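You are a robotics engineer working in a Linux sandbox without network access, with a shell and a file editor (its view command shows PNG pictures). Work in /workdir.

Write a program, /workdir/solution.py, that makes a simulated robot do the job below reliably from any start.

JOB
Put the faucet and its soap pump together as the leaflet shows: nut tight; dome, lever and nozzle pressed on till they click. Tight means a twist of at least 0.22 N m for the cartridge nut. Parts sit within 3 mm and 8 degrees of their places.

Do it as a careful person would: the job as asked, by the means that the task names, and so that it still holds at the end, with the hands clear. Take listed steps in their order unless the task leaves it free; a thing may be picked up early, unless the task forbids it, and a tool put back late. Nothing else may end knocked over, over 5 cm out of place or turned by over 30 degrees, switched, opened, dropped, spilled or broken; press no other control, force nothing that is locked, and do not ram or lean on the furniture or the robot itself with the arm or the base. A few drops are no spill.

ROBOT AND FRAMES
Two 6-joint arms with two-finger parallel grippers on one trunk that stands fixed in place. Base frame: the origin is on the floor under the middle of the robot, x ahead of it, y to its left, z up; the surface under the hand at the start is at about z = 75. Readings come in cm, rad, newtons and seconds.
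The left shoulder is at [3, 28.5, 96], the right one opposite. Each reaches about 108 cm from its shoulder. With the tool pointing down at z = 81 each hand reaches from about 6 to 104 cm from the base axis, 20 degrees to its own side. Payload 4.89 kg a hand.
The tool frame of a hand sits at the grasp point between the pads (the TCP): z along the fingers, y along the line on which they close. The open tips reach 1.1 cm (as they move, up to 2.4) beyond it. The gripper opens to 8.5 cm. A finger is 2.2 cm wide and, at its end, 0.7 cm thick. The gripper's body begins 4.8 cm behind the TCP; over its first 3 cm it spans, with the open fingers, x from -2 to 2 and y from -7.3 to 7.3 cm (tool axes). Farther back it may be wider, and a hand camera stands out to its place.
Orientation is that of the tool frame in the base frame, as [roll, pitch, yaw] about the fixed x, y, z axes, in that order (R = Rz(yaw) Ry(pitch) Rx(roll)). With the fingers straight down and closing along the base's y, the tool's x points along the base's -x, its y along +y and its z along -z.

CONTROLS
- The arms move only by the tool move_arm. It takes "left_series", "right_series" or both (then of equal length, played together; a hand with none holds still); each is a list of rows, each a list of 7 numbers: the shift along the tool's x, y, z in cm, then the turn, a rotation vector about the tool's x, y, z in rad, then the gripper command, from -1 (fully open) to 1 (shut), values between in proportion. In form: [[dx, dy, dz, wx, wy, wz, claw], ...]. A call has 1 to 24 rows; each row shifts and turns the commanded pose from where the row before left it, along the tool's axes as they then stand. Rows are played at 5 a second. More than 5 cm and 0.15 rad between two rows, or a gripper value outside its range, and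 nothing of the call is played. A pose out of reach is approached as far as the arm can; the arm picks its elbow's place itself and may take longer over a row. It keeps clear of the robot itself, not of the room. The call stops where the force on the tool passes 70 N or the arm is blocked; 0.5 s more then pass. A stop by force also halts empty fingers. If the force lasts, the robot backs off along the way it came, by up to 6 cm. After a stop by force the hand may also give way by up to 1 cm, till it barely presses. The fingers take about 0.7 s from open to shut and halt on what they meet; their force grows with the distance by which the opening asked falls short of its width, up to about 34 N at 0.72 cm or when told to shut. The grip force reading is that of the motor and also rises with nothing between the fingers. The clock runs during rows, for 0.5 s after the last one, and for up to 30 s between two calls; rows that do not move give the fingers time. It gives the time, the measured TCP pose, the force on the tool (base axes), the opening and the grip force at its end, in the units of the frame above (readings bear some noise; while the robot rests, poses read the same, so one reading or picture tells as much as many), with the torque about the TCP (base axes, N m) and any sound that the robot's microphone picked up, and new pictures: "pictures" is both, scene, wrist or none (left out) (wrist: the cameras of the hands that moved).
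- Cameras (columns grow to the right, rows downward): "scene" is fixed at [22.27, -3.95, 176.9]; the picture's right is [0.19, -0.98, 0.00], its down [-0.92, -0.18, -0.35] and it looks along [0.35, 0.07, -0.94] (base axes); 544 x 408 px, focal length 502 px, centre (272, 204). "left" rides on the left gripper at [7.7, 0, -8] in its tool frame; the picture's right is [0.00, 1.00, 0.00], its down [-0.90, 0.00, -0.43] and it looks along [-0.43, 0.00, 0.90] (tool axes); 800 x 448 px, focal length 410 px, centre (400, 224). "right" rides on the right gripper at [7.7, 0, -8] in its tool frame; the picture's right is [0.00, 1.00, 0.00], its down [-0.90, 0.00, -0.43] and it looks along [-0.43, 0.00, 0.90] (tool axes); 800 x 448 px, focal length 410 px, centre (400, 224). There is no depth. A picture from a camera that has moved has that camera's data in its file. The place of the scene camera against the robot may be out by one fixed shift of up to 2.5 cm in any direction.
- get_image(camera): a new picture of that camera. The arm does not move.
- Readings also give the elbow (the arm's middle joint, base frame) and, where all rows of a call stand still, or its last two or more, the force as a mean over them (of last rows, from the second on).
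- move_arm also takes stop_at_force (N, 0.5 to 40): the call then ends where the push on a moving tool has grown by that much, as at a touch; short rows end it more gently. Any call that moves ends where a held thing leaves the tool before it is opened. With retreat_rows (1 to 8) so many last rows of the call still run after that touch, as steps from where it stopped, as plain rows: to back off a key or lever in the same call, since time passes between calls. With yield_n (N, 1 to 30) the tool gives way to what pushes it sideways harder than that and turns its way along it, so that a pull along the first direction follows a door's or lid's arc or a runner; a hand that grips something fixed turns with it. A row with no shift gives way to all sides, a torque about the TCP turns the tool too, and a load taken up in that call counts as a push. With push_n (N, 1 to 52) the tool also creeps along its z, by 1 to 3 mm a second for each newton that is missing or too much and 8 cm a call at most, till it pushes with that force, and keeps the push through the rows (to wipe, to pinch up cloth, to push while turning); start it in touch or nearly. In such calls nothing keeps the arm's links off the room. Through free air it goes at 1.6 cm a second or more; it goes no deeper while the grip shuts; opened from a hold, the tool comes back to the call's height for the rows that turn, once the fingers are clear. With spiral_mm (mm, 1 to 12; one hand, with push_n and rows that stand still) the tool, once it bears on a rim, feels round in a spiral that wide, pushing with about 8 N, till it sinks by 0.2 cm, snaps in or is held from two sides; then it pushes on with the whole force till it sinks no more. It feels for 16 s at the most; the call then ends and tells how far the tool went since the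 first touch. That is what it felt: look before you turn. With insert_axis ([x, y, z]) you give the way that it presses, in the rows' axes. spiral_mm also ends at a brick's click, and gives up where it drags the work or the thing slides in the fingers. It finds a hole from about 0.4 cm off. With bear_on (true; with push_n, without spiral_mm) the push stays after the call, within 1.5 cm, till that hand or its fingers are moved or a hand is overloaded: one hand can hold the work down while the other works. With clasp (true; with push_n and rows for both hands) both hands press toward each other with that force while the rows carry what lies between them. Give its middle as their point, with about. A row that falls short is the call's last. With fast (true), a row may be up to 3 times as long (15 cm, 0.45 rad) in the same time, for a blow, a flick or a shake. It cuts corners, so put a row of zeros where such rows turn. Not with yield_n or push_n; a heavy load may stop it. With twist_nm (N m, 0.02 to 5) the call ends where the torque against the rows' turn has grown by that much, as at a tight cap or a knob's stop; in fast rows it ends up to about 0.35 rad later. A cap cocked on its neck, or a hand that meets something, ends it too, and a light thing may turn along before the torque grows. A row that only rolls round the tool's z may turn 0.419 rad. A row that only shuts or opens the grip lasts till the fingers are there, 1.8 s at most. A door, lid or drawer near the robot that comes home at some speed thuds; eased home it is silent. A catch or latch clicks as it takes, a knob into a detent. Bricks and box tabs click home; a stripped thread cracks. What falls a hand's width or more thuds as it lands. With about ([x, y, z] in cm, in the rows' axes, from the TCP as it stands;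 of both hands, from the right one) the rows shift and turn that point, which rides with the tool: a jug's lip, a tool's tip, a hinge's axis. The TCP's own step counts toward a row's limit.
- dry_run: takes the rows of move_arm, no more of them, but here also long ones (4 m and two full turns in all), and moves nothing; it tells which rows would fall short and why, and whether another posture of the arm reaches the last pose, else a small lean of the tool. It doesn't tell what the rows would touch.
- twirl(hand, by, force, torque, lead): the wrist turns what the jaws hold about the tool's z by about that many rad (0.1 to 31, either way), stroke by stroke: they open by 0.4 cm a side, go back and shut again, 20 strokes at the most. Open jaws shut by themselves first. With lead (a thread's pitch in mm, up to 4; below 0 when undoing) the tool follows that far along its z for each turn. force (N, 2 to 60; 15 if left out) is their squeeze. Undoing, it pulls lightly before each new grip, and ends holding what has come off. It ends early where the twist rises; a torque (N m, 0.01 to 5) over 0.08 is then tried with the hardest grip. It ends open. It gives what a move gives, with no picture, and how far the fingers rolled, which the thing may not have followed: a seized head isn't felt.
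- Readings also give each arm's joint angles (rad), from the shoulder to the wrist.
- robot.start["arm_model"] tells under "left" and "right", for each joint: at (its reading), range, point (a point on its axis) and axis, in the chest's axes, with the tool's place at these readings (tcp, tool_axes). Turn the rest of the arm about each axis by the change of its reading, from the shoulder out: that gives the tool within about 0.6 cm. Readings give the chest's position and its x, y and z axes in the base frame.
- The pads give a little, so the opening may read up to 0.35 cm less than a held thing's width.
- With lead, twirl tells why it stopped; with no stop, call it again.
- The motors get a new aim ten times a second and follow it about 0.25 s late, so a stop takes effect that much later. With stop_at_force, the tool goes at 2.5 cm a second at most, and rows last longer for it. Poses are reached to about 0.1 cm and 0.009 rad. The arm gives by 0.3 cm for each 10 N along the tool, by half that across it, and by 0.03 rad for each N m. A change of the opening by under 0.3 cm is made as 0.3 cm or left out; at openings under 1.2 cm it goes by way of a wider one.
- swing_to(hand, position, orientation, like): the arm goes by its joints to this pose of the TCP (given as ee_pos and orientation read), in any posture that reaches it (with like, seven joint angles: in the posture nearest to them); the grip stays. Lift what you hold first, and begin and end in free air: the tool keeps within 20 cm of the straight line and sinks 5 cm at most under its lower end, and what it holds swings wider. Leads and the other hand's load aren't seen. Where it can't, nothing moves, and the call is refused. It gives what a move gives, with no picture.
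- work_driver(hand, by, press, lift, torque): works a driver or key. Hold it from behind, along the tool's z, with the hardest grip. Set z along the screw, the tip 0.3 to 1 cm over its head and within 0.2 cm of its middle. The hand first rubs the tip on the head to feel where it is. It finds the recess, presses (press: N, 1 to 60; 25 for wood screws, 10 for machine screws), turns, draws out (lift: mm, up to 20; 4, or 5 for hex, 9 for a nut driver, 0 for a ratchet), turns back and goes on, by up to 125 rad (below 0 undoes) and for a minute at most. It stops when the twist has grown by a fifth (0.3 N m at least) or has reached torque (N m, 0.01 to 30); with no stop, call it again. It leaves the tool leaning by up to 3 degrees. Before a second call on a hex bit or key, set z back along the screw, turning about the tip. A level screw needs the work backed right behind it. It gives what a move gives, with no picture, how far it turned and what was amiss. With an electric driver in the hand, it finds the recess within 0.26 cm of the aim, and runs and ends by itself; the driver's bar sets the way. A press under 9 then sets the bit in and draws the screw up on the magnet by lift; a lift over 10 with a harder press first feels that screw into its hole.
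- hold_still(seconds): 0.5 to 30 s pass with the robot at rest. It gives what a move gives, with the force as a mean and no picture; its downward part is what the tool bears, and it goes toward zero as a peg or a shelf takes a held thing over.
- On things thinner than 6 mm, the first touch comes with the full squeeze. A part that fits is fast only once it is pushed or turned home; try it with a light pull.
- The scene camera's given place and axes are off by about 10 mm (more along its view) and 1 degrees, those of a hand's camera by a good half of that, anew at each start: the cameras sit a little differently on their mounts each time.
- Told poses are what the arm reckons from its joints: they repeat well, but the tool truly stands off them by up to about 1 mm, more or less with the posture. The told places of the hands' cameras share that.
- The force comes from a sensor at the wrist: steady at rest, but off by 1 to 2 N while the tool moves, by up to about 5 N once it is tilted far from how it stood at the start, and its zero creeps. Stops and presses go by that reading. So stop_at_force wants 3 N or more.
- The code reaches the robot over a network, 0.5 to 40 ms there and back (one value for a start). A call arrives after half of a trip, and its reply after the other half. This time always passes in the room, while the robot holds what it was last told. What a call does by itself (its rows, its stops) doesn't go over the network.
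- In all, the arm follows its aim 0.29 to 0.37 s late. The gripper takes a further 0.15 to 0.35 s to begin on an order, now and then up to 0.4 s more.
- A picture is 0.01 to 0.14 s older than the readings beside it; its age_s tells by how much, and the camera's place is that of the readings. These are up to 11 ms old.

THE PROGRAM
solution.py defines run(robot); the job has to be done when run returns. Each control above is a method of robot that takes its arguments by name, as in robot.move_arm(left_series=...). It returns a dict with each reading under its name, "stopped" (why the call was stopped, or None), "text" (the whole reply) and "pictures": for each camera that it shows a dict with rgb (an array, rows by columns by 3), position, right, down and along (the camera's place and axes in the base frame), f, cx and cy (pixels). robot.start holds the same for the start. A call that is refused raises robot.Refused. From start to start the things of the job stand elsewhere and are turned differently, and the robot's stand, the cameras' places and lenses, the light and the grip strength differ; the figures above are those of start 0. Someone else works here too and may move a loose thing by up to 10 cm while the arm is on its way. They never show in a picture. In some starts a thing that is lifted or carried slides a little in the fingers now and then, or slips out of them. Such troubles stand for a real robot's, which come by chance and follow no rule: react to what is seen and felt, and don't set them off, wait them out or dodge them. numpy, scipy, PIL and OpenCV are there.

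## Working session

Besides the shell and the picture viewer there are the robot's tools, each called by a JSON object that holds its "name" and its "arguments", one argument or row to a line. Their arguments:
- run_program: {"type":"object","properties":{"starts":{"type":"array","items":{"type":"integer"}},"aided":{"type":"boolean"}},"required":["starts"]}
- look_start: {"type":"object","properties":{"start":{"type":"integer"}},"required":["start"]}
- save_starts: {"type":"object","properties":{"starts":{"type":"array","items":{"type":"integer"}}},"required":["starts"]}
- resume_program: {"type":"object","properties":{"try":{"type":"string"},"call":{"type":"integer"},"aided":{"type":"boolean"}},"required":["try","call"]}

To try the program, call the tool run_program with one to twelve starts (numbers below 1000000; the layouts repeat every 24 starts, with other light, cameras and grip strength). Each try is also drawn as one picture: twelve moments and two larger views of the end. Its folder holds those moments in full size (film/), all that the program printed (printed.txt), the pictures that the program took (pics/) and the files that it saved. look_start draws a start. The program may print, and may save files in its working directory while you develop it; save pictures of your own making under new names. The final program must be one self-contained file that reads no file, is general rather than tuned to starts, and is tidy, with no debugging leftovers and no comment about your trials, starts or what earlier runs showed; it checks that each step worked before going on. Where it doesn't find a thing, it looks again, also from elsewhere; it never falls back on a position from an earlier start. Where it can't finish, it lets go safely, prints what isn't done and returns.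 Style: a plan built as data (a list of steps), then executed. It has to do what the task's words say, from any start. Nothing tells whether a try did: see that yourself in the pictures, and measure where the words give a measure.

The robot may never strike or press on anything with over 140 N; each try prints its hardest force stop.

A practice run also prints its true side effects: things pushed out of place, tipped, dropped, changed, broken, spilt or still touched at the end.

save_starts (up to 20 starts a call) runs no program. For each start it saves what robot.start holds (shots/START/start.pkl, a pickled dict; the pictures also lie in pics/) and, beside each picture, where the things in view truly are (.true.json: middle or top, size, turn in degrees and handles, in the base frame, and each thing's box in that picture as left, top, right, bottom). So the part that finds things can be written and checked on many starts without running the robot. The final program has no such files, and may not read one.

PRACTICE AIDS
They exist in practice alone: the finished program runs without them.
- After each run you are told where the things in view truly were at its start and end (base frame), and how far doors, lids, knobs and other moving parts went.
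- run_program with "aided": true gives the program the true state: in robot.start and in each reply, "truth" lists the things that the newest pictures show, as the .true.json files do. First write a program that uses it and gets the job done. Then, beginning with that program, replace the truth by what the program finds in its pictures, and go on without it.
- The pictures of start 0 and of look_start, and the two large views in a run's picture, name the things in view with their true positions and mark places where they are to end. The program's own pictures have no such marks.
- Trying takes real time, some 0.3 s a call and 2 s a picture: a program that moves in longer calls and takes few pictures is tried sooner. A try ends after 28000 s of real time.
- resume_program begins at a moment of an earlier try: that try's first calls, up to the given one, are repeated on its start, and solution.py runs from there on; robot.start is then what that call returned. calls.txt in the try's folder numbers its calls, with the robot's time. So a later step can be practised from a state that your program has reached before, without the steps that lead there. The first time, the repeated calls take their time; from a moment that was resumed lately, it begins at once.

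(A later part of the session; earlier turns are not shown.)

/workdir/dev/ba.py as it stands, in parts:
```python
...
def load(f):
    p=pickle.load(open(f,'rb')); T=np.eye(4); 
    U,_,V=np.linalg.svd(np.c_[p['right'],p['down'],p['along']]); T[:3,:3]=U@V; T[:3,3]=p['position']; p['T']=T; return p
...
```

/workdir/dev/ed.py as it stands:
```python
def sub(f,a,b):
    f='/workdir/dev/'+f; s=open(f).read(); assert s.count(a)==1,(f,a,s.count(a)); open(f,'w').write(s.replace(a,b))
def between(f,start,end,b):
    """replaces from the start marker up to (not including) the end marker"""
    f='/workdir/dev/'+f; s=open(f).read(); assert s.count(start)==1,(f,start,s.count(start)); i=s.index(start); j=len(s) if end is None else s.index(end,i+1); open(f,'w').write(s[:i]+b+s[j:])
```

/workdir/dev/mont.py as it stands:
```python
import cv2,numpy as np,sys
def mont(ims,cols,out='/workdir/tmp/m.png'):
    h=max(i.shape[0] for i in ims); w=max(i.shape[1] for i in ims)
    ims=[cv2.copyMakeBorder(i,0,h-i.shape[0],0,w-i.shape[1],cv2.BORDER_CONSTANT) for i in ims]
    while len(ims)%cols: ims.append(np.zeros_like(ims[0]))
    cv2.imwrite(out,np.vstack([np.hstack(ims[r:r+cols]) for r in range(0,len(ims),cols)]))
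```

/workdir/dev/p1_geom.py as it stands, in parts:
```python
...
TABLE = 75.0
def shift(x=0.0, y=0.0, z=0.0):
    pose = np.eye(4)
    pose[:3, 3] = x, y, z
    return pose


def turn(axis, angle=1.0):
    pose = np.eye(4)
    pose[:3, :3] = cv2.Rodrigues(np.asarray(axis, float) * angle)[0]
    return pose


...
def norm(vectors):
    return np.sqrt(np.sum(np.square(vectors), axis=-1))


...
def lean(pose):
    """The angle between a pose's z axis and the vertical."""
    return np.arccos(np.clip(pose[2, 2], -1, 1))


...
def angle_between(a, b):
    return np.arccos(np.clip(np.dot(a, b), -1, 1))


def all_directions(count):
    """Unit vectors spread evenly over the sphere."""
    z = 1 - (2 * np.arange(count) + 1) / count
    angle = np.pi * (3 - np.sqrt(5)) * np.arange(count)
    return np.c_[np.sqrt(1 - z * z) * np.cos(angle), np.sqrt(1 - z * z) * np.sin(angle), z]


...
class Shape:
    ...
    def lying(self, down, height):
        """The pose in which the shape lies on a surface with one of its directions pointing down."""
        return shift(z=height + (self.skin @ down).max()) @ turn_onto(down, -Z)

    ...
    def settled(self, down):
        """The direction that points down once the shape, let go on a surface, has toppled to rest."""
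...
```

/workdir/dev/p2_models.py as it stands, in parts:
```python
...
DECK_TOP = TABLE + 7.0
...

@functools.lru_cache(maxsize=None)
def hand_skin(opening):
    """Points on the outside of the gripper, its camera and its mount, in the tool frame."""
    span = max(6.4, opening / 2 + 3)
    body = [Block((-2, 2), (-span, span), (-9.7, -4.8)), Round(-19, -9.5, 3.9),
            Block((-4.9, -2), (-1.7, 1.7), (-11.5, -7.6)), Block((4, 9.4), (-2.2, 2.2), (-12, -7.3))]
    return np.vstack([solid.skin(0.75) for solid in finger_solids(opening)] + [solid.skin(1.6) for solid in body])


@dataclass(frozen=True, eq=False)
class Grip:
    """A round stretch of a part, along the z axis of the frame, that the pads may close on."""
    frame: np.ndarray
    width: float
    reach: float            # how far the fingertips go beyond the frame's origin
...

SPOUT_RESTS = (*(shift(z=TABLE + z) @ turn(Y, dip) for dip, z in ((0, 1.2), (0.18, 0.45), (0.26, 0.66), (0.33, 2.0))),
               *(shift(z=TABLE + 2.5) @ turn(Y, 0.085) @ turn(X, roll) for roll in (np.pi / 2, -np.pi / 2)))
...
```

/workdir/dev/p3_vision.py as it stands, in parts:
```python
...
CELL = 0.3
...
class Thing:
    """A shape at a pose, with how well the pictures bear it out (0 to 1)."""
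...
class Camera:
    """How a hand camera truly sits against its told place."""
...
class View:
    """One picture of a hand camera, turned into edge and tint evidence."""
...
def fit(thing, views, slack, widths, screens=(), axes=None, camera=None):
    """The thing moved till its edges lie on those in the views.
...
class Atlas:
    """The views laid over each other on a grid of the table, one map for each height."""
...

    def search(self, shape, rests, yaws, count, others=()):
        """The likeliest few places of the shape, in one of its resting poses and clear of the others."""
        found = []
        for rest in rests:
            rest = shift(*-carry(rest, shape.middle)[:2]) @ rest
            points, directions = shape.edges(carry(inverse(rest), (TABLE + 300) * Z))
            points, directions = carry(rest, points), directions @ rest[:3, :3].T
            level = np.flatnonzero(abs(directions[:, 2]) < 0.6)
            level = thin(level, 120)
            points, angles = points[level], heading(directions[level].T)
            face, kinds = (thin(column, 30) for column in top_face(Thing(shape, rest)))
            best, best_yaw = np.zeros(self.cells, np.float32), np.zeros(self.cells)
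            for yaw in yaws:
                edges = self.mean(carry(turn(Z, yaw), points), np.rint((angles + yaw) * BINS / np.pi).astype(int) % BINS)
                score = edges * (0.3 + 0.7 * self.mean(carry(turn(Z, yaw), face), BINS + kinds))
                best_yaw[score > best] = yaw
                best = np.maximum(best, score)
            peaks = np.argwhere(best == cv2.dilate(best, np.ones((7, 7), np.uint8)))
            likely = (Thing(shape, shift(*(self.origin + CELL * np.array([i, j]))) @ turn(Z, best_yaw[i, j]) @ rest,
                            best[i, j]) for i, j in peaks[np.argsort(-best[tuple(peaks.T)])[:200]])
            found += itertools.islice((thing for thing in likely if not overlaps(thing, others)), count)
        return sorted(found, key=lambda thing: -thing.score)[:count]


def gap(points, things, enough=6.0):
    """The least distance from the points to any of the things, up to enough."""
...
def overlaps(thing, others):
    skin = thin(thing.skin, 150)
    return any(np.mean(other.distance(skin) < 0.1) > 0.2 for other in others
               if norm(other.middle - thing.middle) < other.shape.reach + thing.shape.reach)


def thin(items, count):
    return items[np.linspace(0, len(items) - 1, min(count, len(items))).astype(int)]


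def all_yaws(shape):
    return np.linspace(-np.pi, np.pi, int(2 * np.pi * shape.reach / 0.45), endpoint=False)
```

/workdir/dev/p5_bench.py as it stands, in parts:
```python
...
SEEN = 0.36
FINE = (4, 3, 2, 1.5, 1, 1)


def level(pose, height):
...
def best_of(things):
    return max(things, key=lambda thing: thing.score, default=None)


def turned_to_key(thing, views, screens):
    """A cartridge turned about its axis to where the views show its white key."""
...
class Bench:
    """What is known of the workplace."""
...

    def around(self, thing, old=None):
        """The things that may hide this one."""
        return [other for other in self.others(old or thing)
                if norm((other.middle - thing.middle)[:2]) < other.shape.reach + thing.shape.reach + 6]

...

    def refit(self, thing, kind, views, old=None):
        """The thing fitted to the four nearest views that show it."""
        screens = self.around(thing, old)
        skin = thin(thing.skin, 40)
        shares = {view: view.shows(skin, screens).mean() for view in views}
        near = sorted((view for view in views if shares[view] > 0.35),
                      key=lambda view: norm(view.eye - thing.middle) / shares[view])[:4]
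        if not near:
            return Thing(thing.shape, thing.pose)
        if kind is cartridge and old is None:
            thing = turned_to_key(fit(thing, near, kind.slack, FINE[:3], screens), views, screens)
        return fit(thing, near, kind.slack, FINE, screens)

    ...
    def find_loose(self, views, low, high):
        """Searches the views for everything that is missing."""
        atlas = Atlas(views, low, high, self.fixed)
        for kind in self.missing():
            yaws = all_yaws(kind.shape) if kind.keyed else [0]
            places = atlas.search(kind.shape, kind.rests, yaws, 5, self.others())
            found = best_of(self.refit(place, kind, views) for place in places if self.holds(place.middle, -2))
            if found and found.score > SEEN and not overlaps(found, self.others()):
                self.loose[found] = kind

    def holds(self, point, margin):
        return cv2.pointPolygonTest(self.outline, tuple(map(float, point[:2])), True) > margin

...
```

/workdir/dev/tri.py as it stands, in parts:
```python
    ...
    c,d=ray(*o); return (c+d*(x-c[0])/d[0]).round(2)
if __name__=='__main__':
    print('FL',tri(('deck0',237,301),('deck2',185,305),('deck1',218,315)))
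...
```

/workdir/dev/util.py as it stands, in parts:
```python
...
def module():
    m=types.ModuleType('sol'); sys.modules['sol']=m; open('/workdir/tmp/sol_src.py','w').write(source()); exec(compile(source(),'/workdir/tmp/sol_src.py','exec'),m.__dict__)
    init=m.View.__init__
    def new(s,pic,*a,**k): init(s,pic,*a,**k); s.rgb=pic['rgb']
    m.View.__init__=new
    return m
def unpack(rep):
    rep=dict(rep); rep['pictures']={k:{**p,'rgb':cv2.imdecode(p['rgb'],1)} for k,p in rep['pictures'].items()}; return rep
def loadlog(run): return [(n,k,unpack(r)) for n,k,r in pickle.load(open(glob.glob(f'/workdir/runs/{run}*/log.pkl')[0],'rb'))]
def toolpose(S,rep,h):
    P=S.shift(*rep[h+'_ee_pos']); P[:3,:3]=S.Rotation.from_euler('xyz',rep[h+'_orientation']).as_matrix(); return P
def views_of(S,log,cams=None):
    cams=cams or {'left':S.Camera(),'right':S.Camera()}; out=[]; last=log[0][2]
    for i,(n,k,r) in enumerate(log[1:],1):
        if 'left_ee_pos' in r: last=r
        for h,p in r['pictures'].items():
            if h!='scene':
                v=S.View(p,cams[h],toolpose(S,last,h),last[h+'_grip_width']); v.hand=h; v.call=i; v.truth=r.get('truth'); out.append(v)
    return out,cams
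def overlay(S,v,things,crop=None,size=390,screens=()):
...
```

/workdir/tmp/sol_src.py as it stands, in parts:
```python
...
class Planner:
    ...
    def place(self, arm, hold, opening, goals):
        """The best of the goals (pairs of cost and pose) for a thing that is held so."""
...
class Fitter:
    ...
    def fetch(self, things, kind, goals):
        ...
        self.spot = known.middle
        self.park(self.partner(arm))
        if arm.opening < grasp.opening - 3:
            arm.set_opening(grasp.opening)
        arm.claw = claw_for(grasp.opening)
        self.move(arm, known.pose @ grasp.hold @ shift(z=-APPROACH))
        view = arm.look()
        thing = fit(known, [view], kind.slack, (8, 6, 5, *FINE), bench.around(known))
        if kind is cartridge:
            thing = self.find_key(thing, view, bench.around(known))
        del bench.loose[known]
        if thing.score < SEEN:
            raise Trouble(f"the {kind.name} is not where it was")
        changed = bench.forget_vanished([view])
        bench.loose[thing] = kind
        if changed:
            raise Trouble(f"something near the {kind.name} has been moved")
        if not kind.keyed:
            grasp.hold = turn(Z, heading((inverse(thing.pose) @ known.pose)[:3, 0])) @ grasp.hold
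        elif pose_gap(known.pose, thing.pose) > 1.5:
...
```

```bash
cd /workdir/dev; python - <<'E'
from ed import *
sub('p2_models.py','''SPOUT_RESTS = (''','''@functools.lru_cache(maxsize=None)
def ways_to_lie(kind, leaning=False):
    """The directions of a part that may point down after a fall: on a bare surface, or propped on something."""
    ways = []
    for down in (-Z, Z, *all_directions(300)):
        down = down if leaning else kind.shape.settled(down)
        if not kind.keyed:
            down = np.array([norm(down[:2]), 0, -abs(down[2]) if kind is ring else down[2]])
        if all(angle_between(down, way) > (0.3 if kind.keyed else 0.15) for way in ways):
            ways.append(down)
    return ways


SPOUT_RESTS = (''')
sub('p3_vision.py','''    def search(self, shape, rests, yaws, count, others=()):
        """The likeliest few places of the shape, in one of its resting poses and clear of the others."""''','''    def search(self, shape, rests, yaws, count, possible=lambda thing: True):
        """The likeliest few places of the shape in one of its resting poses."""''')
sub('p3_vision.py','''            likely = (Thing(shape, shift(*(self.origin + CELL * np.array([i, j]))) @ turn(Z, best_yaw[i, j]) @ rest,
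                            best[i, j]) for i, j in peaks[np.argsort(-best[tuple(peaks.T)])[:200]])
            found += itertools.islice((thing for thing in likely if not overlaps(thing, others)), count)
        return sorted(found, key=lambda thing: -thing.score)[:count]''','''            found += [(best[i, j], i, j, best_yaw[i, j], rest) for i, j in peaks[np.argsort(-best[tuple(peaks.T)])[:200]]]
        likely = (Thing(shape, shift(*(self.origin + CELL * np.array([i, j]))) @ turn(Z, yaw) @ rest, score)
                  for score, i, j, yaw, rest in sorted(found, key=lambda place: -place[0]))
        return list(itertools.islice(filter(possible, likely), count))''')
sub('p5_bench.py','''            places = atlas.search(kind.shape, kind.rests, yaws, 5, self.others())
            found = best_of(self.refit(place, kind, views) for place in places if self.holds(place.middle, -2))
            if found and found.score > SEEN and not overlaps(found, self.others()):
                self.loose[found] = kind
''','''            found = best_of(self.refit(place, kind, views) for place in atlas.search(kind.shape, kind.rests, yaws, 5, self.bears))
            if found and found.score > SEEN and self.bears(found):
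                self.loose[found] = kind

    def find_fallen(self, kind, views, low, high, leaning=False):
        """The likeliest poses of a part that may lie any way up, on the bench or on something else."""
        atlas = Atlas(views, low, high, self.fixed)
        rests = [kind.shape.lying(down, height) for down in ways_to_lie(kind, leaning)
                 for height in ((TABLE, DECK_TOP) if leaning else (TABLE, TABLE + 1.2, DECK_TOP))]
        places = atlas.search(kind.shape, rests, all_yaws(kind.shape), 16, self.bears)
        found = (self.refit(place, kind, views, LOOSELY) for place in places)
        return sorted(filter(self.bears, found), key=lambda thing: -thing.score)

    def bears(self, thing):
        """Whether the thing could lie so: over the bench, on it or on something, and not inside anything."""
        skin, others = thing.skin, self.others()
        touches = skin[:, 2].min() < TABLE + 0.5 or gap(thin(skin, 150), others, 1) < 0.5
        return self.holds(thing.middle, -2) and touches and skin[:, 2].min() > TABLE - 0.6 and not overlaps(thing, others)
''')
sub('p5_bench.py','''    def refit(self, thing, kind, views, old=None):
        """The thing fitted to the four nearest views that show it."""
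        screens = self.around(thing, old)''','''    def refit(self, thing, kind, views, slack=None):
        """The thing fitted to the four nearest views that show it."""
        screens, slack = self.around(thing), slack or kind.slack''')
sub('p5_bench.py','''        if kind is cartridge and old is None:
            thing = turned_to_key(fit(thing, near, kind.slack, FINE[:3], screens), views, screens)
        return fit(thing, near, kind.slack, FINE, screens)''','''        if kind is cartridge:
            thing = turned_to_key(fit(thing, near, slack, FINE[:3], screens), views, screens)
        widths = FINE if min(norm(view.eye - thing.middle) for view in near) > 33 else (7, 6, 5, *FINE)
        return fit(thing, near, slack, widths, screens)''')
sub('p5_bench.py','''    def around(self, thing, old=None):
        """The things that may hide this one."""
        return [other for other in self.others(old or thing)''','''    def around(self, thing):
        """The things that may hide this one."""
        return [other for other in self.others(thing)''')
sub('p5_bench.py','''FINE = (4, 3, 2, 1.5, 1, 1)
''','''FINE = (4, 3, 2, 1.5, 1, 1)
LOOSELY = (0.6, 0.6, 0.4, 0.15, 0.15, 0.2)
''')
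E
cat > t12.py <<'E'
from util import *
S=module(); cv2.setNumThreads(1)
def cases(st):
    d=f'/workdir/runs/014_start{st}'; D=pickle.load(open(d+'/drops.pkl','rb')); log=pickle.load(open(d+'/log.pkl','rb'))
    cams={h:S.Camera(c) for h,c in D['cams'].items()}; kinds={k.name:k for k in S.LOOSE}
    def view(c):
        n,k,r=log[c]; h=k['camera']; last=[x[2] for x in log[:c] if 'left_ee_pos' in x[2]][-1]
        return S.View(unpack(r)['pictures'][h],cams[h],toolpose(S,last,h),last[h+'_grip_width'])
    for c in D['cases']:
        b=S.Bench(S.Thing(S.DECK,D['deck'])); b.leaflet=S.Thing(S.LEAFLET,D['leaflet']); b.outline=D['outline']
        b.loose={S.Thing(kinds[n].shape,p,s):kinds[n] for n,p,s in c['loose']}
        if c['truth'] and c['truth']['centre'][2]>74: yield c,b,kinds[c['kind']],[view(i) for i in c['calls']],[view(i) for i in c['close']]
def right(t,tr,k):
    tilt=np.degrees(S.lean(t.pose)); tt=tr.get('tilt',0)
    if k is S.ring: tilt,tt=min(tilt,180-tilt),min(tt,180-tt)
    return S.norm((t.middle-tr['centre'])[:2])<(2.2 if k is S.spout else 1.0) and abs(tilt-tt)<15
def rep(found,tr,k):
    g=[t.score for t in found if right(t,tr,k)]; w=[t.score for t in found if not right(t,tr,k)]
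    return f"{max(g,default=0):.2f}/{max(w,default=0):.2f}"+('!' if max(g,default=0)<=max(w,default=0) else ' ')
if __name__=='__main__':
  for st in sys.argv[1:]:
    out=[]
    for c,b,k,far,near in cases(st):
        tr=c['truth']; cen=np.array(tr['centre']); t0=time.time()
        f1=b.find_fallen(k,far,cen-18,cen+18); t1=time.time()
        f2=b.find_fallen(k,near+far,cen-5,cen+5) if near else []; t2=time.time(); s3=''; f3=[]
        if near and (not f2 or not right(f2[0],tr,k) or f2[0].score<.55): f3=b.find_fallen(k,near+far,cen-4,cen+4,True); s3='lean '+rep(f3,tr,k)
        print(st,k.name[-6:],'t',tr.get('tilt',0),'z',round(cen[2]-75,1),'far',rep(f1,tr,k),'near',len(near),rep(f2,tr,k),s3,f'{t1-t0:.0f}s {t2-t1:.0f}s {time.time()-t2:.0f}s',flush=True)
        best=S.best_of(f2+f3) or S.best_of(f1)
        if best: out.append((k.name,overlay(S,(near or far)[0],[best],crop=k.shape.reach*1.3+1,size=200,screens=b.around(best))))
    pickle.dump(out,open(f'/workdir/tmp/t12_{st}.pkl','wb'))
E
python t12.py 13 14 16 18 > /tmp/o1 2>&1 & python t12.py 19 21 23 2 > /tmp/o2 2>&1; wait; cat /tmp/o1 /tmp/o2
```

```text
13 p pump t 0 z 8.1 far 0.57/0.56  near 3 0.50/0.55! lean 0.45/0.58! 2s 4s 4s
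13 lever t 173 z 1.3 far 0.71/0.48  near 3 0.68/0.32   3s 4s 0s
13 nozzle t 88 z 1.1 far 0.55/0.53  near 3 0.51/0.41  lean 0.48/0.42  2s 4s 8s
13 g ring t 180 z 0.4 far 0.88/0.78  near 3 0.84/0.12   1s 3s 0s
13 spout t 90 z 2.4 far 0.56/0.31  near 3 0.53/0.26  lean 0.53/0.32  6s 6s 17s
14 p pump t 80 z 1.3 far 0.62/0.29  near 3 0.58/0.35   2s 3s 0s
14 lever t 173 z 1.3 far 0.69/0.46  near 3 0.64/0.40   3s 4s 0s
14 nozzle t 180 z 1.2 far 0.58/0.34  near 3 0.54/0.35  lean 0.54/0.36  2s 4s 7s
14 tridge t 90 z 1.3 far 0.49/0.30  near 3 0.62/0.35   6s 11s 0s
14 dome t 0 z 14.6 far 0.00/0.27! near 3 0.00/0.32! lean 0.31/0.29  2s 3s 5s
14 ge nut t 0 z 0.9 far 0.82/0.53  near 3 0.73/0.43   1s 2s 0s
14 g ring t 0 z 0.4 far 0.84/0.62  near 3 0.75/0.11   1s 2s 0s
14 spout t 90 z 1.9 far 0.48/0.25  near 3 0.53/0.21  lean 0.35/0.36! 5s 5s 16s
16 lever t 90 z 1.4 far 0.54/0.44  near 3 0.45/0.38  lean 0.42/0.36  2s 4s 9s
16 nozzle t 14 z 2.0 far 0.55/0.64! near 3 0.54/0.45  lean 0.54/0.40  2s 3s 7s
16 tridge t 90 z 1.3 far 0.44/0.41  near 3 0.63/0.31   8s 14s 0s
16 dome t 23 z 2.3 far 0.00/0.53! near 3 0.00/0.31! lean 0.67/0.31  2s 4s 4s
16 g ring t 0 z 0.4 far 0.00/0.61! near 3 0.78/0.16   1s 2s 0s
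16 spout t 0 z 5.4 far 0.00/0.34! near 3 0.00/0.40! lean 0.50/0.34  9s 14s 22s
18 p pump t 0 z 2.9 far 0.78/0.48  near 3 0.76/0.34   2s 3s 0s
18 lever t 90 z 8.2 far 0.52/0.40  near 3 0.54/0.32  lean 0.45/0.31  3s 5s 12s
18 tridge t 90 z 1.3 far 0.55/0.28  near 2 0.61/0.27   10s 13s 0s
18 dome t 0 z 1.3 far 0.73/0.47  near 3 0.68/0.10   1s 3s 0s
18 ge nut t 0 z 0.9 far 0.84/0.54  near 3 0.80/0.47   1s 2s 0s
18 g ring t 0 z 0.4 far 0.76/0.37  near 3 0.75/0.22   1s 2s 0s
18 spout t 90 z 1.9 far 0.55/0.32  near 3 0.46/0.20  lean 0.46/0.34  5s 7s 18s
19 p pump t 80 z 1.3 far 0.54/0.28  near 3 0.53/0.18  lean 0.53/0.30  2s 3s 4s
19 lever t 90 z 1.2 far 0.52/0.35  near 3 0.57/0.32   3s 4s 0s
19 nozzle t 180 z 1.2 far 0.69/0.43  near 3 0.70/0.40   3s 5s 0s
19 tridge t 90 z 1.3 far 0.66/0.34  near 3 0.65/0.35   8s 13s 0s
19 dome t 180 z 8.3 far 0.74/0.59  near 3 0.68/0.51   2s 4s 0s
19 ge nut t 180 z 0.9 far 0.78/0.62  near 3 0.78/0.61   2s 3s 0s
19 g ring t 0 z 0.4 far 0.85/0.61  near 3 0.81/0.20   1s 2s 0s
19 spout t 90 z 2.4 far 0.57/0.32  near 3 0.50/0.21  lean 0.51/0.23  6s 7s 18s
21 p pump t 0 z 8.1 far 0.46/0.47! near 3 0.40/0.46! lean 0.39/0.46! 1s 3s 4s
21 lever t 0 z 1.9 far 0.64/0.40  near 3 0.61/0.39   3s 5s 0s
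21 tridge t 0 z 3.2 far 0.59/0.23  near 3 0.66/0.17   8s 15s 0s
21 dome t 0 z 1.3 far 0.72/0.45  near 3 0.67/0.31   2s 2s 0s
21 ge nut t 0 z 0.9 far 0.83/0.50  near 3 0.83/0.48   1s 3s 0s
21 g ring t 23 z 1.4 far 0.64/0.49  near 3 0.52/0.20  lean 0.79/0.26  1s 2s 2s
21 spout t 153 z 2.5 far 0.55/0.33  near 3 0.53/0.29  lean 0.40/0.36  5s 6s 16s
23 lever t 0 z 1.9 far 0.69/0.43  near 3 0.66/0.47   3s 4s 0s
23 nozzle t 155 z 8.4 far 0.00/0.41! near 3 0.00/0.37! lean 0.58/0.39  2s 4s 9s
23 tridge t 90 z 1.5 far 0.65/0.37  near 2 0.60/0.32   7s 10s 0s
23 ge nut t 0 z 0.9 far 0.85/0.54  near 3 0.82/0.50   1s 2s 0s
23 g ring t 180 z 0.4 far 0.87/0.33  near 3 0.81/0.14   1s 2s 0s
23 spout t 23 z 5.3 far 0.48/0.34  near 3 0.38/0.28  lean 0.39/0.34  5s 8s 28s
2 p pump t 111 z 1.7 far 0.66/0.38  near 3 0.54/0.33  lean 0.60/0.29  2s 3s 4s
2 lever t 90 z 1.4 far 0.56/0.33  near 3 0.51/0.33  lean 0.52/0.34  3s 4s 11s
2 nozzle t 0 z 2.4 far 0.74/0.58  near 3 0.64/0.53   3s 4s 0s
2 dome t 0 z 1.3 far 0.66/0.66  near 3 0.64/0.15   2s 3s 0s
2 ge nut t 90 z 9.5 far 0.53/0.25  near 3 0.63/0.20   2s 2s 0s
2 g ring t 0 z 0.4 far 0.88/0.44  near 3 0.77/0.20   1s 2s 0s
```

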